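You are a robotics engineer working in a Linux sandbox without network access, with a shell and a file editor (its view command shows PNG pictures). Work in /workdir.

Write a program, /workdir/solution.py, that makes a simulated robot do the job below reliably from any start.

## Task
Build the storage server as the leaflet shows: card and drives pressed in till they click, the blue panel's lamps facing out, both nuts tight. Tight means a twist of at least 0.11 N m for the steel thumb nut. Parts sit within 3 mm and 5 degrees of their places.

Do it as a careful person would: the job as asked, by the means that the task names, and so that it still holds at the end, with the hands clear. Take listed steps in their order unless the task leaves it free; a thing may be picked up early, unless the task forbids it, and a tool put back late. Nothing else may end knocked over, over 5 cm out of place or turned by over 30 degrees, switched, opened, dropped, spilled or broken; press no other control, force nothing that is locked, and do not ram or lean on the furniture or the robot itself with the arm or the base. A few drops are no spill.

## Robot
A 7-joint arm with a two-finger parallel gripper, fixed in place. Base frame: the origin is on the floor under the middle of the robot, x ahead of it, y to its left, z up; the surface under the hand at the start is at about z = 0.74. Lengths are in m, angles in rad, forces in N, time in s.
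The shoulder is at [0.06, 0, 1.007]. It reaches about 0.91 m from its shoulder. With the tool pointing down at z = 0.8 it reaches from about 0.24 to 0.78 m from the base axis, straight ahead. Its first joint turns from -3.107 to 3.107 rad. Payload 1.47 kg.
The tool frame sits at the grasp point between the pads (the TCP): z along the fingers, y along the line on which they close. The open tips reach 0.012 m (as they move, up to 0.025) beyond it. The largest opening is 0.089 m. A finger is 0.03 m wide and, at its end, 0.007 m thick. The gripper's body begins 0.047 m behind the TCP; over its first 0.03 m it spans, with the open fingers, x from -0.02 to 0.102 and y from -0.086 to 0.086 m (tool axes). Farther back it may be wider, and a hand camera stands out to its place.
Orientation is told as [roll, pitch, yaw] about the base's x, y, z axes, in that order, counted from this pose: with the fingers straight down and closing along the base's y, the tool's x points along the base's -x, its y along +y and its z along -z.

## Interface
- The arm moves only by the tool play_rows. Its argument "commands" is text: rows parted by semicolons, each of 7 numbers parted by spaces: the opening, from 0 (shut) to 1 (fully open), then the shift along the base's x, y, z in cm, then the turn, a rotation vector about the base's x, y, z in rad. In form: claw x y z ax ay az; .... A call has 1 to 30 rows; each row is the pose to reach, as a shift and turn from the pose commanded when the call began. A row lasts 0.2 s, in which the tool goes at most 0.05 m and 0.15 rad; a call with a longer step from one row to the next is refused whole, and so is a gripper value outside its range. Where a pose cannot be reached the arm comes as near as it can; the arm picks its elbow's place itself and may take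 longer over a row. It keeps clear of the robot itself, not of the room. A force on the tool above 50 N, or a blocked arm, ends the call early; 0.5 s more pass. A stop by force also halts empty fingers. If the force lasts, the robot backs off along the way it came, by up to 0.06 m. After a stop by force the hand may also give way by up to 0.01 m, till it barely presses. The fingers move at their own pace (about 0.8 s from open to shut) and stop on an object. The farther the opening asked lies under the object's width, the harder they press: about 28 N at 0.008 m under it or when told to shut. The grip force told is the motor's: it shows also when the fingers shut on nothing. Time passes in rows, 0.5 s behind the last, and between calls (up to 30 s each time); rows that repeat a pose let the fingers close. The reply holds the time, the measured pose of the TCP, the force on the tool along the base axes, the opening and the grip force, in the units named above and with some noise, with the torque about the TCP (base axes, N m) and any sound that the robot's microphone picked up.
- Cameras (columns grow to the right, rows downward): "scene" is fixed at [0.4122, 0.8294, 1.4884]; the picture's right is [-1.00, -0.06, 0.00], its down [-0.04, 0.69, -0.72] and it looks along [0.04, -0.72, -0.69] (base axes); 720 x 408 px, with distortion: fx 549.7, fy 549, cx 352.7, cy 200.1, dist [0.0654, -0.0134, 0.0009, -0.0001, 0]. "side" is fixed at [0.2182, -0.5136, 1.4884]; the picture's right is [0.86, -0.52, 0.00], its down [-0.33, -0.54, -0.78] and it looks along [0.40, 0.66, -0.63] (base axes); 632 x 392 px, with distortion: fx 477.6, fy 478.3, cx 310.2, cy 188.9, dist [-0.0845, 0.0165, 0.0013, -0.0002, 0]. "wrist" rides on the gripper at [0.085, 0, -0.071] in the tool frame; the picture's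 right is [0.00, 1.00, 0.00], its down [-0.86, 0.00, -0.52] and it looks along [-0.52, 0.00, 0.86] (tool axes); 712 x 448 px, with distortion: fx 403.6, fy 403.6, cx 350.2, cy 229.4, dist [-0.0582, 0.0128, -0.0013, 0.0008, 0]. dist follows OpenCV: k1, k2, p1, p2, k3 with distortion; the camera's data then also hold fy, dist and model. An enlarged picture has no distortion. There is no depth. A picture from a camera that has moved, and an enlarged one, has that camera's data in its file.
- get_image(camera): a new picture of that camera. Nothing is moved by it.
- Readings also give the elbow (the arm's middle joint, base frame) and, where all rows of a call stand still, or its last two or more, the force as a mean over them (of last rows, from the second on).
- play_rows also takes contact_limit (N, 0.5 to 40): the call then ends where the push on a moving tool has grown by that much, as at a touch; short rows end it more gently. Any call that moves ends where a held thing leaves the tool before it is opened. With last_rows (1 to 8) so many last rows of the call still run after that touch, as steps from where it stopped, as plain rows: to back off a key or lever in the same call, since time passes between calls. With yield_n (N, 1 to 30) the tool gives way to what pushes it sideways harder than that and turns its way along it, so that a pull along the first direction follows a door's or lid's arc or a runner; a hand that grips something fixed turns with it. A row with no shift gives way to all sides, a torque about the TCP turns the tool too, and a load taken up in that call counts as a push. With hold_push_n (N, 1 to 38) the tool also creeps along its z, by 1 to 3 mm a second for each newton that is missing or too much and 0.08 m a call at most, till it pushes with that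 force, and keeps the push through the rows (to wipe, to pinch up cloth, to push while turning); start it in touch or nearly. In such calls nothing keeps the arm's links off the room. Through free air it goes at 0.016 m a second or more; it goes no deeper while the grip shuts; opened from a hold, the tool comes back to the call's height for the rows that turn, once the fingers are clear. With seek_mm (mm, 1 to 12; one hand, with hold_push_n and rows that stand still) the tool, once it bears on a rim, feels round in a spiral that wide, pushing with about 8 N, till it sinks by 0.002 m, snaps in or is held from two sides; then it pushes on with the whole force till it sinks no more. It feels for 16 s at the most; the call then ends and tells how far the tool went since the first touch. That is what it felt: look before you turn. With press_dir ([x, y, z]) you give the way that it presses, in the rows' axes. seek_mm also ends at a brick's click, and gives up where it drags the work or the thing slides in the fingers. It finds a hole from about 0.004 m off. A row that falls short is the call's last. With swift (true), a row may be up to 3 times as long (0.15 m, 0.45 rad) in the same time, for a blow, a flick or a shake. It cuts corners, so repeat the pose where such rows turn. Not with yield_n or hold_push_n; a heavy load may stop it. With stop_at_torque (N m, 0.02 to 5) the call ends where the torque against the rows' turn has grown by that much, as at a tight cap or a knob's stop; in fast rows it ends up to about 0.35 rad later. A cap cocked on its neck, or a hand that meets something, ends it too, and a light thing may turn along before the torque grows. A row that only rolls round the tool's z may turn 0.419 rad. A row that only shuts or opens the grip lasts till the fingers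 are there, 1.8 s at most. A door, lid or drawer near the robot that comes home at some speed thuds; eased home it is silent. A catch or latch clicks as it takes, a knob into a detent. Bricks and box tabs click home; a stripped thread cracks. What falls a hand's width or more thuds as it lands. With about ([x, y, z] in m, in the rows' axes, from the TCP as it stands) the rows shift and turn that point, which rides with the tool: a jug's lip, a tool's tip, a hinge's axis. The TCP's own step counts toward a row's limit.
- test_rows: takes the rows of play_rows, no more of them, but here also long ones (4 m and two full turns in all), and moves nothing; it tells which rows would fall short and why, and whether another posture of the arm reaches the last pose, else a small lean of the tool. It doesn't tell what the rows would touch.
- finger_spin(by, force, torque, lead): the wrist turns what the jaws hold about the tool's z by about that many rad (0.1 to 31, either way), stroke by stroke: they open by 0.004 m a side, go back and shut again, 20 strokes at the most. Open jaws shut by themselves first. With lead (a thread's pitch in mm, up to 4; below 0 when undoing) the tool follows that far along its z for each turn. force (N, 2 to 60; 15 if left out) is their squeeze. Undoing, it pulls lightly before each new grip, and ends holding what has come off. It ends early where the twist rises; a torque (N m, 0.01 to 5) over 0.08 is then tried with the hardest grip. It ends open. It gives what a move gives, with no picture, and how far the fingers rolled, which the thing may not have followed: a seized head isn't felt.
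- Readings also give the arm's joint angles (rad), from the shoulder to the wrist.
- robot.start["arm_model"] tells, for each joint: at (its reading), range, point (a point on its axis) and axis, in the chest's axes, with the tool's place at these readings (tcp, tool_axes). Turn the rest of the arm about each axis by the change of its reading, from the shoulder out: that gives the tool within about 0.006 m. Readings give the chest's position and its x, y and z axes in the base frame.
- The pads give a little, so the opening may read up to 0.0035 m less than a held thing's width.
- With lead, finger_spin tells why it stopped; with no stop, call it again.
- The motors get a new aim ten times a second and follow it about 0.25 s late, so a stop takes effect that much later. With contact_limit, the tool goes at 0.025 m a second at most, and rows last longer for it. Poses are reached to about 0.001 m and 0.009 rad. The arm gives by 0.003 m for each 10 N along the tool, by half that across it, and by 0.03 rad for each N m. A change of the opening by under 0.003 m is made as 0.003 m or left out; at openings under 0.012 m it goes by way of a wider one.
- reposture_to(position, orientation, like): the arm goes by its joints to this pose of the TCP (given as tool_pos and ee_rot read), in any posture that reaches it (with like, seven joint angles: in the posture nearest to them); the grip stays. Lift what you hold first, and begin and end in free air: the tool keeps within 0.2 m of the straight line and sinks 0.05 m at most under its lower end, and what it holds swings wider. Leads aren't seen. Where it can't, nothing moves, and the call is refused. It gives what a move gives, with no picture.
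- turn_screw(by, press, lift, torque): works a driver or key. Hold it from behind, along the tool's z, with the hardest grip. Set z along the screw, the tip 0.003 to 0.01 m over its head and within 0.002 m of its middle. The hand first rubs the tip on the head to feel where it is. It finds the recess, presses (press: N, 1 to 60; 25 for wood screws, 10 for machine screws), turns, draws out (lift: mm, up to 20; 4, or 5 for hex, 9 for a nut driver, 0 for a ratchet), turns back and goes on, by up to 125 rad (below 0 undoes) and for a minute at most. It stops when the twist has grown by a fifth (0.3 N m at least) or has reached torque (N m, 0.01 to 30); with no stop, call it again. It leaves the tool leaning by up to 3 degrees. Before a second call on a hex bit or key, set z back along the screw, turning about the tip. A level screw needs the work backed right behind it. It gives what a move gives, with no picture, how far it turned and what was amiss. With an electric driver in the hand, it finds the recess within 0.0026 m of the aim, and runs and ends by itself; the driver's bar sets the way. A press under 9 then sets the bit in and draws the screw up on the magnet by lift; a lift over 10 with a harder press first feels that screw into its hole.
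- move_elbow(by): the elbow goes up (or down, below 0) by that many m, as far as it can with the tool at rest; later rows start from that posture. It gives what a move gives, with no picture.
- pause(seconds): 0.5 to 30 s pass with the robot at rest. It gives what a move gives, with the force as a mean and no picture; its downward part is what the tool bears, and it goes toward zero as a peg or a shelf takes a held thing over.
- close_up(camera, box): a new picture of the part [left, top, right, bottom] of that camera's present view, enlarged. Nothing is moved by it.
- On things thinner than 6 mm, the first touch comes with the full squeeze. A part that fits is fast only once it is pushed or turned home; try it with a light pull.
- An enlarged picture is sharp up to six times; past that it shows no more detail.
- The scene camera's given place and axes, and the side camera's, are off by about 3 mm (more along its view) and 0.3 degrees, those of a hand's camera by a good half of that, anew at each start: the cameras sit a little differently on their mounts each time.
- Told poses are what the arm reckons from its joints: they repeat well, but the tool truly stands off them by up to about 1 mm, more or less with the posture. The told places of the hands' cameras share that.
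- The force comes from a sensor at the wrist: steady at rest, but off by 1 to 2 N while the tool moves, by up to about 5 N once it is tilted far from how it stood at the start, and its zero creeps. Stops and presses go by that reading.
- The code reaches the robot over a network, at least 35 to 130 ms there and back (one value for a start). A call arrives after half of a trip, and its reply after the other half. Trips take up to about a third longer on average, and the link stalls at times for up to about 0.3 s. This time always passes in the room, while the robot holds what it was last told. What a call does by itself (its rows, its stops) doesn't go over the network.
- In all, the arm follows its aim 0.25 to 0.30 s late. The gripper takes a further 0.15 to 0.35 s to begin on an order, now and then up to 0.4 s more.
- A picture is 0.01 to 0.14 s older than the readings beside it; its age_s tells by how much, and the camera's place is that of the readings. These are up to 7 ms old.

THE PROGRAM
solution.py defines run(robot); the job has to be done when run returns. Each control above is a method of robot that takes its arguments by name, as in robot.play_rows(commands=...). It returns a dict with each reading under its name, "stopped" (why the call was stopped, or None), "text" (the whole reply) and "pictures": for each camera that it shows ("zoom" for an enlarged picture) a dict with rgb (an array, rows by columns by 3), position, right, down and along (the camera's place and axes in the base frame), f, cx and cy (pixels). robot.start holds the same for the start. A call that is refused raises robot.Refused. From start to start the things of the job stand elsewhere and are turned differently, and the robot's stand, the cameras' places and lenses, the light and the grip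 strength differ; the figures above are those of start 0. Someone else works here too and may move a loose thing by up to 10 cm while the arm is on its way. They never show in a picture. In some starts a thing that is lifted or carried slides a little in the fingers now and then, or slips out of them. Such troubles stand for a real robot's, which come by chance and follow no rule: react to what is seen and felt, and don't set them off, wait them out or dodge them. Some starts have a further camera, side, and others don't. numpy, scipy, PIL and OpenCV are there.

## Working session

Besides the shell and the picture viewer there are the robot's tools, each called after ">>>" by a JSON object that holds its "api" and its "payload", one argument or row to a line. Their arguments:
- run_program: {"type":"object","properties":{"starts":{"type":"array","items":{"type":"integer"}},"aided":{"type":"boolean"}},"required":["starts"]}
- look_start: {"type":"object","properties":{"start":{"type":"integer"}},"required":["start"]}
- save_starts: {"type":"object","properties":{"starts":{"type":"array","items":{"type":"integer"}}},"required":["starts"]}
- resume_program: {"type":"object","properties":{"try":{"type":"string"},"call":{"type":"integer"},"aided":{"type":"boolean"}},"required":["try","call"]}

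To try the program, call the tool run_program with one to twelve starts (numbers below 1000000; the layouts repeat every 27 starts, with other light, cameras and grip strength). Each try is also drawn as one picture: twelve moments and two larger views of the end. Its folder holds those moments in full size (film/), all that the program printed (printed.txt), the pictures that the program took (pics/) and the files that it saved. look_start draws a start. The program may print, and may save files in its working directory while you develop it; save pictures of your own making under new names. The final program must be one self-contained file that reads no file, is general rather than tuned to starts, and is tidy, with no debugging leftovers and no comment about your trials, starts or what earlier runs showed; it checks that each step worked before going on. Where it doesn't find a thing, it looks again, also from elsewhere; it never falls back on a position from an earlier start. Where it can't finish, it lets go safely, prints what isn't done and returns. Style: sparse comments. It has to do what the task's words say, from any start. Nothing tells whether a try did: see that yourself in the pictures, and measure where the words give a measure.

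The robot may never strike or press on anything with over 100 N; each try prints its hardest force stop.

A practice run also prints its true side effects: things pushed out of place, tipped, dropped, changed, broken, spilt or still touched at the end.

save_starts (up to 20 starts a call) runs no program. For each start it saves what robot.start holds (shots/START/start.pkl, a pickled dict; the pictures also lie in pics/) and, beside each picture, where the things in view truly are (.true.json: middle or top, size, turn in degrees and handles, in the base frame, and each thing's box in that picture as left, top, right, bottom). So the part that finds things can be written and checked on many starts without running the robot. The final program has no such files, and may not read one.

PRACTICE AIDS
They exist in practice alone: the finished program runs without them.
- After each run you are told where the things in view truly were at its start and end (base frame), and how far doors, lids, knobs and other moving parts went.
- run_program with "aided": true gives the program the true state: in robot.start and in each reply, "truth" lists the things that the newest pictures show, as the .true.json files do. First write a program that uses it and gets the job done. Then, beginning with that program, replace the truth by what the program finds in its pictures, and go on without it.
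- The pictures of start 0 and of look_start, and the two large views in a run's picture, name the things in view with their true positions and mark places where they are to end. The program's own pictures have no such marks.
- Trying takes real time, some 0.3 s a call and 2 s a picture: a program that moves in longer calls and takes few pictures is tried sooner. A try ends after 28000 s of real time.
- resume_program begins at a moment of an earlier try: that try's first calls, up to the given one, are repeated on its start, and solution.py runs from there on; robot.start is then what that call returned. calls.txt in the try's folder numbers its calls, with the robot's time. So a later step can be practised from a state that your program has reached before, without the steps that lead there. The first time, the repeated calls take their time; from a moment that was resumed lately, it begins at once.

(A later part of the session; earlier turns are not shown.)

```bash
cd /workdir/s; cat c_shapes.py d_vision.py
```

```text
# ---------------------------------------------------------------- shapes of the things

def as_boxes(blocks):
    return np.array([np.sort(np.reshape(b[:6], (3, 2)), 1).T for b in blocks], float)


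def corners(box, margin=0.0):
    return np.array(list(itertools.product(*zip(box[0] - margin, box[1] + margin))))


class Shape:
    """Blocks (x0, x1, y0, y1, z0, z1, with a chamfer's width and height) and drawn outlines."""

    def __init__(self, blocks, outlines=(), step=3.0, edged=True):
        self.boxes = as_boxes(blocks)
        self.size = np.abs(self.boxes).max((0, 1))
        edges = [edge for loop in outlines for edge in zip(loop, np.roll(loop, -1, 0) if len(loop) > 2 else loop[1:])]
        for block, ((x0, y0, z0), (x1, y1, z1)) in zip(blocks if edged else (), self.boxes):
            levels = [(0, z0), (0, z1 - block[7]), (block[6], z1)] if len(block) > 6 else [(0, z0), (0, z1)]
            rings = [np.array([(x0 + i, y0 + i, z), (x1 - i, y0 + i, z), (x1 - i, y1 - i, z), (x0 + i, y1 - i, z)])
                     for i, z in levels]
            edges += [(a, b) for ring in rings for a, b in zip(ring, np.roll(ring, -1, 0))]
            edges += list(zip(*rings[:2]))
        points, along = [], []
        for a, b in edges:
            n = max(1, round(norm(b - a) / step))
            points += [a + (b - a) * (k + 0.5) / n for k in range(n)]
            along += [(b - a) / norm(b - a)] * n
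        self.points, self.along = np.array(points), np.array(along)
        self.cores = self.boxes + np.array([[0.06, 0.06, 0.06], [-0.06, -0.06, -0.06]])
        self.cores[:, 1, 2] -= [block[7] if len(block) > 6 else 0 for block in blocks]

    def hides(self, points, eye):
        way = eye - points
        way[np.abs(way) < 1e-9] = 1e-9
        hidden = np.zeros(len(points), bool)
        for low, high in self.cores:
            a, b = (low - points) / way, (high - points) / way
            hidden |= np.maximum(np.minimum(a, b).max(1), 0) < np.minimum(np.maximum(a, b).min(1), 1)
        return hidden


def circle(x, y, z, r, n=16):
    a = np.arange(n) * 2 * np.pi / n
    return np.c_[x + r * np.cos(a), y + r * np.sin(a), np.full(n, z)]


def oblong(x, y0, y1, z):
    return np.array([(-x, y0, z), (x, y0, z), (x, y1, z), (-x, y1, z)], float)


def slab(length, thickness, top, bottom=0):
    return -length / 2, length / 2, -thickness / 2, thickness / 2, bottom, top


BAYS = (-36, -12, 12, 36)
STUDS = ((-60, -78), (60, 78))
POST_TOP, STUD_TOP, FLOOR = 124.3, 135, 12
STOCK = {'drive rack': [('fan', -47, 88, 0), ('screen', 47, 88, 0), ('card', 0, -102, 0)]
         + [('drive', x, -12, np.pi / 2) for x in (66, 22, -22, -66)],
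         'panel rack': [(kind, 0, 37 * i - 55.5, 0) for i, kind in enumerate(('front panel', 'vented panel', 'side panel', 'side panel'))]}


def guides(x, y, yaw, half, gap, lip, *rest):
    """The two channels that take a part's ends."""
    for s in (-1, 1):
        walls = [(s * half, s * (half + 3), -gap - 3, gap + 3)]
        for a, b, c, d in walls + [(s * (half - lip), s * (half + 1.8), t * gap, t * (gap + 3)) for t in (-1, 1)]:
            yield (x + c, x + d, y + a, y + b, *rest) if yaw else (x + a, x + b, y + c, y + d, *rest)


def rack_shape(kind, length, width, top):
    blocks = [slab(length, width, 7.5)]
    for part, x, y, yaw in STOCK[kind]:
        half, gap, _ = SHAPES[part].size
        blocks += [(x - 24, x + 24, y - 3.7, y + 3.7, 7.5, 14.5)] if part == 'card' else guides(x, y, yaw, half + 0.5, gap + 0.3, 8, 7.5, top)
    return Shape(blocks, step=4)


def frame_shape():
    blocks = [(*slab(134, 170, FLOOR), 0.6, 0.6), (-23.15, 23.15, -64.25, -55.95, FLOOR, 22.4)]
    for sx, sy in itertools.product((-1, 1), repeat=2):
        x, y, rest = 60 * sx, 78 * sy, (FLOOR, POST_TOP, 0.95, 2.1)
        blocks.append((x - 5, x + 5, y - 5, y + 5, *rest))
        for s in (-1, 1):
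            blocks.append((x + 1.92 * s, x + 5 * s, y - 4 * sy, y - 10.5 * sy, *rest))
            blocks.append((x - 4 * sx, x - 10.5 * sx, y + 1.92 * s, y + 5 * s, *rest))
    for x in BAYS:
        blocks += [(x - 4.75, x + 4.75, -41.45, 29.45, FLOOR, 15.75), (x - 1.3, x + 1.3, -34, 2, 15.75, 20.7)]
        blocks += guides(x, -6, np.pi / 2, 35.45, 5.1, 5, FLOOR, 52.4, 0.95, 2.1)
    for y, gap, top in ((47.1, 7.9, 42.4), (66.1, 1.87, 57.5)):
        blocks += guides(0, y, 0, 40.5, gap, 5, FLOOR, top, 0.95, 2.1)
    blocks += [(x - 2.3, x + 2.3, y - 2.3, y + 2.3, POST_TOP, STUD_TOP) for x, y in STUDS]
    return Shape(blocks, [oblong(21.15, -61.85, -58.35, 22.4), oblong(53.1, -66.8, 43.2, FLOOR + 0.1)])


def nut_shape():
    shape = Shape([slab(12, 12, 13.5)], [circle(0, 0, 14, 2.8, 12), circle(0, 0, 14, 8.3, 28), circle(0, 0, 0, 8.8, 28)], edged=False)
    shape.boxes, shape.size = np.array([[(-9, -9, 0), (9, 9, 14)]], float), np.array([9, 9, 14.0])
    return shape


SHAPES = {
    'frame': frame_shape(),
    'fan': Shape([slab(80, 15, 80)]),
    'screen': Shape([slab(80, 3, 96)]),
    'card': Shape([slab(84, 1.6, 58, 8.5)]),
    'drive': Shape([(*slab(70, 9.5, 100), 0.3, 0.3)]),
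    'front panel': Shape([slab(109, 3, 111)]),
    'vented panel': Shape([slab(109, 3, 111)]),
    'side panel': Shape([slab(145, 3, 111)]),
    'comb': Shape([slab(100, 22, 15, 9.5)] + [(a, b, -11, 11, 0, 9.5) for a, b in
                                              ((-50, -41.5), (-30.5, -17.5), (-6.5, 6.5), (17.5, 30.5), (41.5, 50))]),
    'lid': Shape([slab(170, 134, 3), slab(89.2, 13.6, 27.5, 20), (-44.6, -32.6, -6.8, 6.8, 3, 20), (32.6, 44.6, -6.8, 6.8, 3, 20)],
                 [circle(y, -x, 3, 3.3, 8) for x, y in STUDS]),
    'nut': nut_shape(),
    'bench': Shape([slab(3000, 3000, 0, -100)], step=3000),
}
SHAPES.update({rack[0]: rack_shape(*rack) for rack in (('drive rack', 189, 254, 22.7), ('panel rack', 169, 145, 26.5))})


def on_face(loop):
    """An outline drawn in the level plane, stood up on a slab's face."""
    return loop[:, [0, 2, 1]]


def bladed_fan():
    r = np.array([17, 23.5, 30, 36.5, 30, 23.5])
    edges = [(rad(360 * k / 7 + 0.66 * r + start), y) for k in range(7) for start, y in ((-9.7, -6.3), (-51, 5.2))]
    blades = [np.c_[r * np.cos(angle), 0 * r + y, 40 + r * np.sin(angle)] for angle, y in edges]
    rings = [on_face(circle(0, 40, y, r, 2 * round(r))) for y, r in ((-7.5, 13.3), (-7.5, 16), (7.5, 16), (-7.5, 38), (7.5, 38))]
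    shape = Shape([slab(80, 15, 80)], blades + rings)
    shape.cores = as_boxes([slab(79.9, 10, 79.9, 0.1), slab(79.9, 14.9, 2, 0.1), slab(79.9, 14.9, 79.9, 78)]
                           + [(38 * s, 39.9 * s, -7.45, 7.45, 0.1, 79.9) for s in (-1, 1)])
    return shape


def tapered_comb():
    teeth = np.reshape([-50] + [x + side for x in BAYS for side in (-5.3, 5.3)] + [50], (5, 2))
    face = np.array([p for a, b in teeth for p in ((a, 11, 9.3), (a, 11, 4.3), (a + 2, 9, 0), (b - 2, 9, 0), (b, 11, 4.3), (b, 11, 9.3))])
    face[[0, -1], 2] = 15
    faces = [face, face * (1, -1, 1)]
    blocks = [block for a, b in teeth for block in ((a, b, -11, 11, 4.3, 9.3), (a + 2, b - 2, -9, 9, 0, 4.3))]
    return Shape(blocks + [slab(100, 22, 15, 9.3)], faces + list(np.stack(faces, 1)), edged=False)


class RoundNut(Shape):
    """The nut as it looks from any side: its rims, and its flanks where the view grazes them."""

    def __init__(self):
        rims = [circle(0, 0, z, r, round(3.4 * r) + 3) for z, r in ((14, 2.8), (14, 8.4), (4, 8.6), (0, 6.3), (0, 2.8))]
        flanks = np.concatenate([circle(0, 0, z, r, 24) for z, r in ((1, 6.3), (3, 6.3), (5, 8.9), (7, 8.9), (9, 8.9), (11, 8.9), (13, 8.9))])
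        self.points = np.concatenate(rims + [flanks])
        self.along = np.concatenate([unit(np.cross(UP, rim)) for rim in rims] + [0 * flanks + UP])
        self.boxes, self.size = as_boxes([slab(12.6, 12.6, 14)]), SHAPES['nut'].size

    def hides(self, points, eye):
        way = unit(eye - points)
        ray = points[:, None] + way[:, None] * np.arange(0.5, 24)[:, None]
        r, z = norm(ray[..., :2], axis=2), ray[..., 2]
        flank = ~np.isin(points[:, 2].round(1), (0, 4, 14))
        grazed = np.abs((unit(points[:, :2]) * unit(way[:, :2])).sum(1)) < 0.13
        return ((r < np.where(z > 4, 8.3, 6)) & (np.abs(z - 7) < 6.9)).any(1) | flank & ~grazed


# with the details that tell which way round a fallen part lies
MARKED = {
    'fan': bladed_fan(),
    'screen': Shape([slab(80, 3, 96)], [on_face(oblong(35, 5, 78, y)) for y in (-1.5, 1.5)]),
    'card': Shape([slab(84, 1.6, 58, 8.5), slab(40, 1.3, 57.8), (-4, 20, -7.2, -0.8, 17, 41)]),
    'drive': Shape([slab(70, 9.5, 100)], [on_face(oblong(29, *z, -4.75)) for z in ((22.5, 75), (75, 93))]),
    'comb': tapered_comb(),
    'nut': RoundNut(),
}


class Thing:
    """A thing on the bench, or one that stands in a holder: local is its pose in there."""

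    def __init__(self, kind, local, holder=None):
        self.kind, self.parts, self.holder, self.fallen = kind, [], None, False
        self.attach(holder, local)

    @property
    def shape(self):
        return MARKED[self.kind] if self.fallen and self.kind in MARKED else SHAPES[self.kind]

    @property
    def middle(self):
        return apply(self.T, (0, 0, self.shape.size[2] / 2))

    def attach(self, holder, local):
        if self.holder:
            self.holder.parts.remove(self)
        self.holder, self.local = holder, local
        if holder:
            holder.parts.append(self)

    @property
    def T(self):
        return self.holder.T @ self.local if self.holder else self.local

    @T.setter
    def T(self, T):
        self.local = inv(self.holder.T) @ T if self.holder else T

    def family(self):
        return [self] + self.parts


def make(kind, T):
    thing = Thing(kind, T)
    for part, x, y, yaw in STOCK.get(kind, ()):
        Thing(part, pose(x, y, 8, yaw), thing)
    return thing


# ---------------------------------------------------------------- pictures

CAMERA = np.array([[0, -0.856, -0.517, 85], [1, 0, 0, 0], [0, -0.517, 0.856, -70.5], [0, 0, 0, 1]])


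def fingertip(opening):
    """How far the fingers reach past the TCP."""
    return np.sqrt(55 ** 2 - (opening / 2 - 9) ** 2) - 29.3


def hand_boxes(opening, top=-200):
    """Five boxes for the hand's body and camera, then those for the fingers."""
    w, tip = opening / 2, fingertip(opening)
    blocks = [(-28, 28, -52, 52, top, -46), (-38, 38, -52, 52, top, -85), (-57, 0, -17, 17, top, -82),
              (74, 110, -14, 14, top, -66), (0, 80, -6, 6, top, -88), (-15, 15, -w - 18, w + 18, top, tip - 40)]
    blocks += [(-7, 7, -w - out, w + out, top, tip - back) for out, back in ((30, 47), (42, 56), (53, 62))]
    for s in (-1, 1):
        blocks += [(-15, 15, s * w, s * (w + 7), top, tip), (-8, 8, s * w, s * (w + 14), top, tip - 9)]
    return as_boxes(blocks)


def twist(v):
    return pose(*v[:3]) @ turn(v[3:])


class View:
    """An undistorted picture from the hand camera."""

    def __init__(self, picture, opening):
        f, fy = picture['f'], picture.get('fy', picture['f'])
        self.f, self.centre = f, np.array([picture['cx'], picture['cy']])
        lens = [np.array([[f, 0, self.centre[0]], [0, g, self.centre[1]], [0, 0, 1]]) for g in (fy, f)]
        self.rgb = cv2.undistort(picture['rgb'], lens[0], np.array(picture.get('dist', np.zeros(5)), float), None, lens[1])
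        self.tone = cv2.GaussianBlur(np.sqrt(self.rgb.astype(np.float32) + 4) * 16, (0, 0), 0.6)
        u, _, v = np.linalg.svd(np.c_[picture['right'], picture['down'], picture['along']])
        self.told = pose(*1000 * np.array(picture['position']))
        self.told[:3, :3] = u @ v
        self.T = self.told
        self.clear = np.zeros(self.rgb.shape[:2], np.uint8)
        self.clear[4:-4, 4:-4] = 1
        for box in hand_boxes(opening, -62)[5:]:
            self.blank(self.clear, self.told @ inv(CAMERA), box, 3)
        self.colours = self.grain = None

    def blank(self, mask, T, box, margin):
        outline = np.clip(self.project(apply(T, corners(box, margin))), -9999, 9999)
        cv2.fillConvexPoly(mask, cv2.convexHull(outline.astype(np.int32)), 0)

    def pixel(self, points):
        return self.centre + self.f * points[..., :2] / np.maximum(points[..., 2:], 1e-3)

    def project(self, points):
        return self.pixel(apply(inv(self.T), points))

    def shows(self, uv, mask=None):
        uv = np.round(np.clip(uv, 0, np.array(self.clear.shape[::-1]) - 1)).astype(int)
        return (self.clear if mask is None else mask)[uv[..., 1], uv[..., 0]] > 0

    def sample(self, image, uv):
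        uv = uv.astype(np.float32)
        return cv2.remap(image, uv[..., 0], uv[..., 1], cv2.INTER_LINEAR, borderMode=cv2.BORDER_REPLICATE)

    def grain_along(self, lines, unseen):
        """For rows of points: how far the picture's edges run along the row, from -1 to 1."""
        if self.grain is None:
            gx, gy = (cv2.Sobel(self.tone, -1, *d) / 8 for d in ((1, 0), (0, 1)))
            tensor = np.dstack([(gx * gx - gy * gy).mean(2), (2 * gx * gy).mean(2)])
            self.grain = tensor / (norm(tensor, axis=2, keepdims=True) + 5)
        uv = self.project(lines)
        x, y = unit(uv[:, -1] - uv[:, 0]).T
        return np.where(self.shows(uv), (self.sample(self.grain, uv) * np.c_[y * y - x * x, -2 * x * y][:, None]).sum(2), unseen)

    def colour(self):
        """Per pixel: redness, blueness and lightness as logarithms, the bench's grey being zero."""
        if self.colours is None:
            r, g, b = np.log(cv2.GaussianBlur(self.rgb.astype(np.float32), (0, 0), 0.8) + 8).transpose(2, 0, 1)
            c = np.dstack([r - g, b - g, (r + g + b) / 3])
            some = c[::4, ::4][self.clear[::4, ::4] > 0]
            grey = np.median(some, 0)
            for width in (3, 2, 1.5, 1, 1, 1):
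                grey = some[(np.abs(some - grey) < width * np.array([0.04, 0.04, 0.25])).all(1)].mean(0)
            self.colours = c - grey
        return self.colours


def edge_points(view, things, others):
    """Points on the edges of the things that the view shows, and the edges' normals in the picture."""
    points = np.concatenate([apply(t.T, t.shape.points) for t in things])
    along = np.concatenate([t.shape.along @ t.T[:3, :3].T for t in things])
    uv = view.project(points)
    tangent = view.project(points + along) - uv
    length = norm(tangent, axis=1)
    keep = np.flatnonzero(view.shows(uv) & (length * norm(points - view.T[:3, 3], axis=1) > 0.25 * view.f))
    for t in list(things) + list(others):
        local = inv(t.T)
        keep = keep[~t.shape.hides(apply(local, points[keep]), apply(local, view.T[:3, 3]))]
    return points[keep], tangent[keep][:, ::-1] * (1, -1) / length[keep, None]


def contrast(view, uv, normal, span):
    """The contrast across each edge point, for offsets of up to span pixels."""
    offsets = np.arange(-span - 1, span + 1.01, 0.5)
    line = uv[:, None] + normal[:, None] * offsets[:, None]
    tangent = normal[:, None, ::-1] * (1, -1)
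    tone = sum(view.sample(view.tone, line + k * tangent) for k in (-2, -1, 0, 1, 2)) / 5
    return offsets[1:-1], norm(tone[:, 2:] - tone[:, :-2], axis=2) / np.sqrt(3)


def nearest_edges(view, uv, normal, span):
    offsets, g = contrast(view, uv, normal, span)
    inner = g[:, 1:-1]
    merit = ((inner >= g[:, :-2]) & (inner > g[:, 2:]) & (inner > 1.2)) * inner / (inner + 4)
    k = (merit * np.exp(-0.5 * (offsets[1:-1] / (0.6 * span)) ** 2)).argmax(1)
    row = np.arange(len(uv))
    a, b, c = g[row, k], g[row, k + 1], g[row, k + 2]
    offset = offsets[k + 1] + np.clip(0.25 * (a - c) / np.minimum(a - 2 * b + c, -1e-6), -0.25, 0.25)
    return offset, merit[row, k]


def slopes(camera, f, T, points, normal):
    """Pixels along the normals per twist of the thing at T (six columns) and of the camera (six more)."""
    p = apply(inv(camera), points)
    g = f / p[:, 2:] * np.c_[normal, -(normal * p[:, :2]).sum(1) / p[:, 2]]
    local = g @ camera[:3, :3].T @ T[:3, :3]
    return np.c_[local, np.cross(apply(inv(T), points), local), -g, -np.cross(p, g)]


def robust_step(J, offset, weight, spread, moved=0.0):
    """Least squares that discounts stray edges; spread is how far each unknown may be from its first guess."""
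    step, stiffness = np.zeros(J.shape[1]), 3 / np.square(spread)
    for _ in range(8):
        error = offset - J @ step
        w = weight / (1 + (error / max(0.4, np.median(np.abs(error[weight > 0])))) ** 2)
        step = np.linalg.solve(J.T @ (J * w[:, None]) + np.diag(stiffness), J.T @ (w * offset) - stiffness * moved)
    return step


ON_BENCH = (20, 20, 0.01, 1e-5, 1e-5, 0.2)


def fit(view, thing, others, shift=8.0, swing=0.07, spread=ON_BENCH, whole=True):
    """Moves the thing's pose onto its edges in the view; returns how well they match, from 0 to 1."""
    things = thing.family() if whole else [thing]
    others = [t for t in others if t not in things]
    points, normal = edge_points(view, things, others)
    if len(points) < 20:
        return 0.0
    if shift:
        some = slice(None, None, 1 + len(points) // 500)
        J = slopes(view.T, view.f, thing.T, points[some], normal[some])[:, [0, 1, 5]]
        pitch = 1.0 / np.percentile(np.abs(J), 80, axis=0)
        axes = [np.linspace(-s, s, 2 * min(int(np.ceil(s / p)), 12) + 1) for s, p in zip((shift, shift, swing), pitch)]
        trials = np.stack(np.meshgrid(*axes), -1).reshape(-1, 3).astype(np.float32)
        span = int(min(60, np.ceil((np.abs(J) @ (shift, shift, swing)).max()) + 2))
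        _, g = contrast(view, view.project(points[some]), normal[some], span)
        g = cv2.GaussianBlur(g / (g + 5), (0, 1), 1.2)
        g -= 0.7 * cv2.blur(g, (13, 1))
        column = np.clip(2 * (J.astype(np.float32) @ trials.T + span + 0.75), 0, g.shape[1] - 1).astype(np.int16)
        across = J[:, :2] / np.maximum(norm(J[:, :2], axis=1, keepdims=True), 1e-6)
        rarity = (1 + ((across @ across.T) ** 8).sum(1)) ** -0.6
        x, y, yaw = trials[(rarity @ np.take_along_axis(g, column, 1)).argmax()]
        thing.T = thing.T @ pose(x, y, 0, yaw)
    moved = np.zeros(6)
    for span in (3, 2.5, 2, 2):
        points, normal = edge_points(view, things, others)
        if len(points) < 20:
            return 0.0
        offset, weight = nearest_edges(view, view.project(points), normal, span)
        if np.count_nonzero(weight) < 10:
            return 0.0
        J = slopes(view.T, view.f, thing.T, points, normal)[:, :6]
        step = robust_step(J, offset, weight, spread, moved)
        thing.T, moved = thing.T @ twist(step), moved + step
    return float(np.mean(weight * np.exp(-0.5 * ((offset - J @ step) / 0.7) ** 2)))


def calibrate(views, frame, others, mount):
    """The hand camera's true place on its mount, from views of the frame that differ by the last joint."""
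    T, seen = frame.T, []
    for view in views:
        view.T, frame.T = view.told @ twist(mount), T
        fit(view, frame, others, spread=(20, 20, 4, 0.006, 0.006, 0.2))
        points, normal = edge_points(view, [frame], [t for t in others if t is not frame])
        uv = view.project(points)
        offset, weight = nearest_edges(view, uv, normal, 2)
        seen.append((view, apply(inv(frame.T), points), uv + normal * offset[:, None], normal, weight))
    spread, moved = (20, 20, 0.01, 0.004, 0.004, 0.2, 3, 3, 30, 0.003, 0.003, 0.003), np.r_[np.zeros(6), mount]
    for _ in range(3):
        rows = []
        for view, local, uv, normal, weight in seen:
            view.T, points = view.told @ twist(moved[6:]), apply(T, local)
            offset = ((uv - view.project(points)) * normal).sum(1)
            rows.append(np.c_[slopes(view.T, view.f, T, points, normal), offset, weight / 10])
        rows = np.concatenate(rows)
        step = robust_step(rows[:, :12], rows[:, 12], rows[:, 13], spread, moved)
        T, moved = T @ twist(step[:6]), moved + step
    frame.T = T
    DEBUG('calibrate', np.round(moved * ([1] * 3 + [1e3] * 3 + [1] * 3 + [1e3] * 3), 1), np.median(np.abs(rows[:, 12])).round(2))
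    return moved[6:]
```

```bash
cd /workdir/s; cat e_search.py e2_fallen.py
```

```text
# ---------------------------------------------------------------- finding things

def like(colour, red, blue, width):
    return np.exp(-((colour[..., 0] - red) / width[0]) ** 2 - ((colour[..., 1] - blue) / width[1]) ** 2)


def ramp(value, low, high):
    return np.clip((value - low) / (high - low), 0, 1)


def pink(c):
    return like(c, 0.29, 0.11, (0.15, 0.1))


def slate(c):
    return like(c, -0.03, 0.085, (0.07, 0.06)) * ramp(c[..., 2], -0.05, -0.2)


def dark(c):
    return np.maximum(slate(c), np.maximum(ramp(c[..., 2], -0.45, -0.7) * (c[..., 0] < 0.12), c[..., 0] < -0.15))


def red(c):
    return ramp(c[..., 0], 0.5, 0.8) * (c[..., 1] > -0.25)


def bare(c):
    return (np.abs(c[..., 0]) < 0.08) & (np.abs(c[..., 1] + 0.015) < 0.065) & (np.abs(c[..., 2] + 0.1) < 0.42)


PAINT = {'drive rack': (pink, 8), 'panel rack': (pink, 8), 'frame': (dark, 12), 'lid': (slate, 3), 'comb': (red, 15)}


def grid(centre, half, cell):
    steps = np.arange(-half, half + 0.1, cell)
    return np.dstack(np.meshgrid(centre[0] + steps, centre[1] + steps))


def from_above(view, xy, z, mask=None):
    """The view's colours on a level grid, and where it shows that grid."""
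    uv = view.project(np.dstack([xy, np.full(xy.shape[:2], z)]))
    return view.sample(view.colour(), uv), view.shows(uv, mask)


def local_mean(image, mask):
    return cv2.filter2D(np.ascontiguousarray(image, np.float32), -1, (mask / mask.sum()).astype(np.float32))


def best_view(views, thing):
    points = np.concatenate([apply(t.T, t.shape.points[::5]) for t in thing.family()])
    return max(views, key=lambda v: v.shows(v.project(points)).mean() - norm(v.T[:2, 3] - thing.T[:2, 3]) / 2000)


def oblong_candidates(kind, views, centre, half, bench, count=4):
    """Poses at which an oblong of the kind's size and colour stands out."""
    (test, height), size, cell = PAINT[kind], SHAPES[kind].size, 3.0
    xy = grid(centre, half, cell)
    layers = [from_above(view, xy, bench + height) for view in views]
    marks = [test(c) * seen for c, seen in layers]
    paint = np.max(marks, 0) if test is pink else sum(marks) / np.maximum(sum(seen for _, seen in layers), 1)
    paint = paint.astype(np.float32)
    best, yaws = np.full(paint.shape, -1.0), np.zeros(paint.shape)
    reach = int(norm(size[:2] + 14) / cell) + 1
    around = grid((0, 0), reach * cell, cell)
    for yaw in rad(np.arange(0, 180, 4)):
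        depth = (size[:2] - np.abs(around @ pose(yaw=yaw)[:2, :2])).min(2)
        inside = ramp(depth, -1.5, 1.5) * np.where(depth < 14, 1, 0.3)
        outside = ramp(depth, 1.5, -1.5) * (depth > -12)
        kernel = (inside / inside.sum() - outside / outside.sum()).astype(np.float32)
        score = cv2.filter2D(paint, -1, kernel, borderType=cv2.BORDER_CONSTANT)
        yaws[score > best], best = yaw, np.maximum(best, score)
    for _ in range(count):
        i = np.unravel_index(best.argmax(), best.shape)
        if best[i] < 0.15:
            break
        yield pose(*xy[i], bench, yaws[i]), best[i]
        best[norm(xy - xy[i], axis=2) < 60] = -1


def find_oblong(thing, views, others, centre, half, bench):
    """Puts the thing where it fits best; returns how sure that is."""
    flips = {'panel rack': (0, 1, 2, 3), 'drive rack': (0, 2), 'frame': (0, 2)}.get(thing.kind, (0,))
    full = {'comb': 0.8, 'lid': 0.6}.get(thing.kind, 0.4)
    found = [(0.0, thing.T)]
    for T, merit in oblong_candidates(thing.kind, views, centre, half, bench):
        if any(t.holder is None and t is not thing and norm(t.T[:2, 3] - T[:2, 3]) < 25 for t in others):
            continue
        for flip in flips:
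            thing.T = T @ pose(yaw=flip * np.pi / 2)
            view = best_view(views, thing)
            match = fit(view, thing, others, 11, 0.09) * min(1, merit / full)
            for part in thing.parts:
                if part.kind == 'front panel':
                    face = apply(part.T, [[(x, 0, z) for x in range(-45, 46, 10) for z in (70, 85, 105)]])
                    match *= 0.6 + 0.4 * min(1, 2 * (view.sample(view.colour(), view.project(face))[..., 1] > 0.2).mean())
            found.append((match, thing.T))
    found.sort(key=lambda entry: -entry[0])
    DEBUG(thing.kind, [round(float(f[0]), 2) for f in found[:4]])
    match, thing.T = found[0]
    return match


def nut_candidates(views, others, centre, half, bench):
    """Places where a dark hole shows in a pale ring on the bare bench, the likeliest first."""
    xy, around = grid(centre, half, 1.25), grid((0, 0), 10, 1.25)
    r, sector = norm(around, axis=2), (np.arctan2(around[..., 1], around[..., 0]) * 3 / np.pi).round() % 6
    found = []
    for view in views:
        colour, seen = from_above(view, xy, bench + 14)
        ring = np.min([local_mean(colour[..., 2], (r > 4.5) & (r < 7) & (sector == k)) for k in range(6)], 0)
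        score = (ring - local_mean(colour[..., 2], r < 1.9)) * (ring > -0.35) * seen
        score *= local_mean(np.abs(colour[..., :2]).max(2), r < 7) < 0.12
        peaks = np.argwhere((score == cv2.dilate(score, np.ones((9, 9)))) & (score > 0.2))
        for i in sorted(map(tuple, peaks), key=lambda i: -score[i])[:12]:
            nut = Thing('nut', pose(*xy[i], bench))
            if any(t.holder is None and (np.abs(apply(inv(t.T), nut.T[:3, 3])[:2]) < t.shape.size[:2] + 5).all() for t in others):
                continue
            near = circle(*xy[i], bench, 22, 24)
            shown = view.shows(view.project(near))
            for t in others:
                shown &= ~t.shape.hides(apply(inv(t.T), near), apply(inv(t.T), view.T[:3, 3]))
            clear = (bare(view.sample(view.colour(), view.project(near)[None])[0]) | ~shown).mean()
            found.append((fit(view, nut, others, 2, 0) * clear * min(1, score[i] / 0.45), nut.T))
    places = []
    for merit, T in sorted(found, key=lambda entry: -entry[0]):
        if merit > 0.3 and all(norm(T[:2, 3] - Q[:2, 3]) > 14 for _, Q in places):
            places.append((merit, T))
    return places


# ---------------------------------------------------------------- finding a part that has fallen

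def straight_edges(view):
    """The picture's straight edges as pairs of rays."""
    r, g, b = view.tone.transpose(2, 0, 1)
    found = [cv2.createLineSegmentDetector(scale=1).detect(np.clip(c, 0, 255).astype(np.uint8))[0] for c in (1.4 * g - 50, r - b + 128)]
    ends = np.concatenate([np.zeros((0, 1, 4))] + [f for f in found if f is not None]).reshape(-1, 2, 2)
    ends = ends[(norm(ends[:, 0] - ends[:, 1], axis=1) > 14) & view.shows(ends).all(1)]
    return np.dstack([(ends - view.centre) / view.f, np.ones((len(ends), 2))]) @ view.T[:3, :3].T


def depth_in(points, things):
    """How near the points are to the things; below 0 inside them."""
    gap = np.full(len(points), 99.0)
    for t in things:
        local = apply(inv(t.T), points)
        near = (np.abs(local) < t.shape.size + 5).all(1)
        d = np.maximum(t.shape.boxes[:, None, 0] - local[near], local[near] - t.shape.boxes[:, None, 1])
        gap[near] = np.minimum(gap[near], d.max(2).min(0))
    return gap


def stray_lines(views, things, centre, half, bench):
    """Straight edges in space that several views agree on and that no known thing accounts for."""
    edges, share, lines = [straight_edges(view) for view in views], np.linspace(0.08, 0.92, 7)[:, None], []
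    for a, b in itertools.permutations(range(len(views)), 2):
        rays, other, base = edges[a], edges[b], views[b].T[:3, 3] - views[a].T[:3, 3]
        planes = unit(np.cross(other[:, 0], other[:, 1]))
        ends = views[a].T[:3, 3] + rays[:, None] * ((planes @ base)[:, None] / np.einsum('iek,jk->ije', rays, planes + 1e-9))[..., None]
        good = ((np.abs(ends[..., 2] - bench - 88) < 91) & (norm(ends[..., :2] - centre[:2], axis=3) < half)).all(2)
        i, j = np.nonzero(good & (np.abs(unit(np.cross(rays[:, 0], rays[:, 1])) @ planes.T) < 0.99))
        points = ends[i, j, None, 0] * (1 - share) + ends[i, j, None, 1] * share
        if not len(points):
            continue
        support = np.array([view.grain_along(points, 0.2).mean(1) for view in views])
        merit = np.sort(np.delete(support, [a, b], 0), 0)[-2:].mean(0) * 0.7 + support.mean(0) * 0.3
        good = (support[b] > 0.45) & (merit > 0.55)
        lines += [(m, (a, k), e) for m, k, e in zip(merit[good], i[good], ends[i, j][good])]
    best = {source: (merit, ends) for merit, source, ends in sorted(lines, key=lambda line: line[0])}
    kept, taken = [], np.full((1, 3), 1e6)
    for merit, (p, q) in sorted(best.values(), key=lambda line: -line[0] ** 3 * norm(line[1][0] - line[1][1])):
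        points = np.linspace(p, q, int(norm(p - q) / 3) + 2)
        fresh = norm(points[:, None] - taken, axis=2).min(1) > 2.5
        if norm(p - q) < 180 and fresh.mean() > 0.4 and (depth_in(points, things) > 2).mean() > 0.5:
            kept.append((p, q))
            taken = np.r_[taken, points[fresh]]
    return np.reshape(kept[:90], (-1, 2, 3))


def box_guesses(lines, size, count):
    """Poses for the middle of a box of that size which lay its edges along the lines, the likeliest first."""
    long, middle, thin = np.argsort(-size)
    points = np.concatenate([np.linspace(p, q, int(norm(p - q) / 6) + 2) for p, q in lines])
    along = np.concatenate([[unit(p - q)] * (int(norm(p - q) / 6) + 2) for p, q in lines])
    guesses = []
    for p, q in lines[:40]:
        u, towards = unit(q - p), lines.mean(1) - p
        across = towards - np.outer(towards @ u, u)
        level = unit(np.cross(u, UP))
        flat = np.abs((unit(lines[:, 1] - lines[:, 0]) * unit(np.cross(u, across))).sum(1)) < 0.12
        ways = np.r_[unit(across[flat & (np.abs(norm(across, axis=1) - 12 - size[long] / 2) < size[long] / 2)]), [level, -level, np.cross(u, level)]]
        for w, (a, b) in itertools.product(ways, ((long, middle), (middle, long)) if size[middle] > 30 else ((long, middle), (long, thin))):
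            if norm(q - p) < size[a] + 8 and norm(w) > 0.5:
                axes = np.zeros((3, 3))
                axes[:, a], axes[:, b] = u, w
                axes[:, 3 - a - b] = np.cross(axes[:, (4 - a - b) % 3], axes[:, (5 - a - b) % 3])
                for start, side in itertools.product((p + u * (size[a] / 2 - 1), q - u * (size[a] / 2 - 1)), (-1, 1)):
                    guesses.append(np.c_[axes, start + w * size[b] / 2 + side * axes[:, 3 - a - b] * size[3 - a - b] / 2])
    guesses, merits = np.array(guesses, np.float32), []
    for some in np.array_split(guesses, 1 + len(guesses) // 500):
        out = np.abs((points - some[:, None, :, 3]) @ some[:, :, :3]) - size / 2
        parallel = np.abs(along @ some[:, :, :3]) > 0.97
        off = np.where(parallel, np.maximum(out, 0), out)
        merits += list(((np.exp(-(off ** 2).sum(2) / 20) + 0.15 * (np.abs(out.max(2)) < 2.5)) * parallel.any(2)).sum(1))
    chosen = []
    for k in np.argsort(merits)[::-1][:600]:
        T = np.r_[guesses[k], [[0, 0, 0, 1]]].astype(float)
        if len(chosen) < count and all(norm((T - Q)[:3, 3]) > 4 or np.abs(np.diag(T.T @ Q)[:3]).min() < 0.997 for Q in chosen):
            chosen.append(T)
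    return chosen


def fit_freely(views, thing, others, spans):
    """Moves the thing any way onto its edges in all the views; returns the evidence for it, and how well they match."""
    for span in spans:
        rows = [np.zeros((0, 8))]
        for view in views:
            points, normal = edge_points(view, [thing], others)
            if len(points):
                offset, weight = nearest_edges(view, view.project(points), normal, span)
                rows.append(np.c_[slopes(view.T, view.f, thing.T, points, normal)[:, :6], offset, weight])
        rows = np.concatenate(rows)
        if np.count_nonzero(rows[:, 7]) < 12 * len(views):
            return -np.inf, 0.0
        step = robust_step(rows[:, :6], rows[:, 6], rows[:, 7], (3, 3, 3, 0.05, 0.05, 0.05))
        thing.T = thing.T @ twist(step)
    match = rows[:, 7] * np.exp(-0.5 * ((rows[:, 6] - rows[:, :6] @ step) / 0.7) ** 2)
    return (match - 0.28).sum(), match.sum() / max(len(match), 45 * len(views))


def foot(point, things, bench):
    """The place on the surface under the point."""
    column = np.array([(*point[:2], z) for z in np.r_[np.arange(point[2], bench, -0.5), bench]])
    return column[np.r_[depth_in(column, things)[:-1] < 0.1, True].argmax()]


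def nut_spots(views, things, centre, half, bench):
    """Places where the views agree on a pale grey spot of a nut's size, the likeliest first."""
    xy, around, peaks = grid(centre, half, 1.5), grid((0, 0), 15, 1.5), []
    r, sector = norm(around, axis=2), (np.arctan2(around[..., 1], around[..., 0]) * 4 / np.pi).round() % 8
    for level in bench + np.array([15, 24, POST_TOP + 16]):
        scores = []
        for view in views:
            colour, seen = from_above(view, xy, level)
            pale = np.exp(3 * (colour[..., 2] - 2 * np.abs(colour[..., :2]).max(2)))
            rim = np.sort([local_mean(pale, (r > 11) & (r < 15) & (sector == k)) for k in range(8)], 0)[-2]
            score = np.log(local_mean(pale, r < 7.5) + 0.03) - np.log(rim + 0.03)
            scores.append(np.where(seen, np.tanh(np.maximum(score, 0)), 0.15))
        score = np.mean(scores, 0).astype(np.float32)
        peaks += [(score[i, j], *xy[i, j], level) for i, j in np.argwhere((score == cv2.dilate(score, np.ones((9, 9)))) & (score > 0.17))]
    known = [t.middle for t in things if t.kind == 'nut']
    spots = []
    for _, x, y, level in sorted(peaks, reverse=True):
        p = foot(np.array([x, y, level - 4]), things, bench)
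        if level - p[2] < 26 and depth_in(p[None] + 8 * UP, things) > 4 and all(norm(p - q) > 13 for q in spots + known):
            spots.append(p)
    return spots


def nut_poses(p):
    """A nut that stands at p, is upside down there, or lies on its side."""
    lying = [pose(*p + 9 * UP, yaw) @ turn([0, np.pi / 2, 0]) @ pose(z=-8) for yaw in rad(np.arange(0, 360, 36))]
    return [pose(*p), pose(*p + 14 * UP) @ DOWN] + lying


def knurl(view, T, others):
    """The evidence of stripes along the flank of a nut at T."""
    ridges = np.stack([circle(0, 0, z, 8.9, 40) for z in (6, 9, 12)], 1)
    facing = (unit(apply(inv(T), view.T[:3, 3]) - ridges[:, 1])[:, :2] * ridges[:, 1, :2]).sum(1) > 4
    for t in others:
        facing &= ~t.shape.hides(apply(inv(t.T) @ T, ridges[:, 1]), apply(inv(t.T), view.T[:3, 3]))
    return (view.grain_along(apply(T, ridges), 0) - 0.2)[facing].sum()


def bulk(kind):
    """The one box that is most like the part."""
    boxes = SHAPES[kind].boxes
    return np.array([boxes.min((0, 1)), boxes.max((0, 1))]) if kind == 'comb' else boxes[0]


def ways_round(kind, T):
    """The poses in which the part takes up about the same room as at T."""
    box = bulk(kind)
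    for Q in map(turn, Rotation.create_group('O').as_rotvec()):
        spare = (np.abs(Q[:3, :3]) @ (box[1] - box[0]) - box[1] + box[0]).round(1) / 2
        if np.abs(spare).max() < 4:
            yield from (T @ pose(*box.mean(0) + shift) @ Q @ pose(*-box.mean(0)) for shift in set(itertools.product(*zip(spare, -spare))))


def ranked(views, thing, others, guesses, spans):
    """The guesses, fitted to the views, with their matches; the best first, and of equals the one turned least."""
    trial, found = Thing(thing.kind, thing.T), []
    trial.fallen = True
    for trial.T in guesses:
        near = [t for t in others if norm(t.T[:2, 3] - trial.T[:2, 3]) < 250]
        evidence, match = fit_freely(views, trial, near, spans)
        angle = norm(rotvec(inv(thing.T) @ trial.T))
        extra = sum(knurl(view, trial.T, near) for view in views) if thing.kind == 'nut' else -10 * np.tanh(angle) - 2 * angle
        found.append((evidence + extra, match, trial.T))
    return [entry[1:] for entry in sorted(found, key=lambda entry: -entry[0])]


def refined(views, thing, others, guesses):
    """The best pose and its match, after fresh starts around the best guesses."""
    size, chance = np.ptp(bulk(thing.kind), axis=0), np.random.default_rng(0)
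    centre, swing = pose(*bulk(thing.kind).mean(0)), 6 / norm(size * (1 - np.eye(3)), axis=1)
    found = ranked(views, thing, others, guesses, (8, 5, 3, 2))
    for count in (4, 2, 1):
        best = [T for _, T in found[:count]]
        shaken = [T @ centre @ twist(chance.normal(0, np.r_[2, 2, 2, swing])) @ inv(centre) for T in best * (16 // count)]
        found = ranked(views, thing, others, best + shaken, (6, 4, 3, 2))
    return found[0]


def fallen_poses(views, thing, others, centre, bench, floorplan):
    """How the thing may lie near the centre, with the matches, the likeliest first."""
    if thing.kind == 'nut':
        spots = [p for p in nut_spots(views, others, centre, 280, bench) if floorplan.was_free(p)][:10]
        found = [ranked(views, thing, others, nut_poses(p), (3, 2, 2))[0] for p in spots]
        return sorted(found, key=lambda entry: norm(entry[1][:2, 3] - centre[:2]) / 3000 - entry[0])
    box, lines = bulk(thing.kind), stray_lines(views, others, centre, 260, bench)
    lines = lines[floorplan.was_free(lines.mean(1))]
    guesses = [T @ pose(*-box.mean(0)) for T in box_guesses(lines, box[1] - box[0], 16)] if len(lines) else []
    guesses = [T for T in guesses if clearance(T, box[None], others + [Thing('bench', pose(z=bench))]) > -6]
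    best = ranked(views, thing, others, guesses + [thing.T], (6, 4, 3, 2))[:4]
    return ranked(views, thing, others, [Q for _, T in best for Q in ways_round(thing.kind, T)], (5, 3, 2))
```

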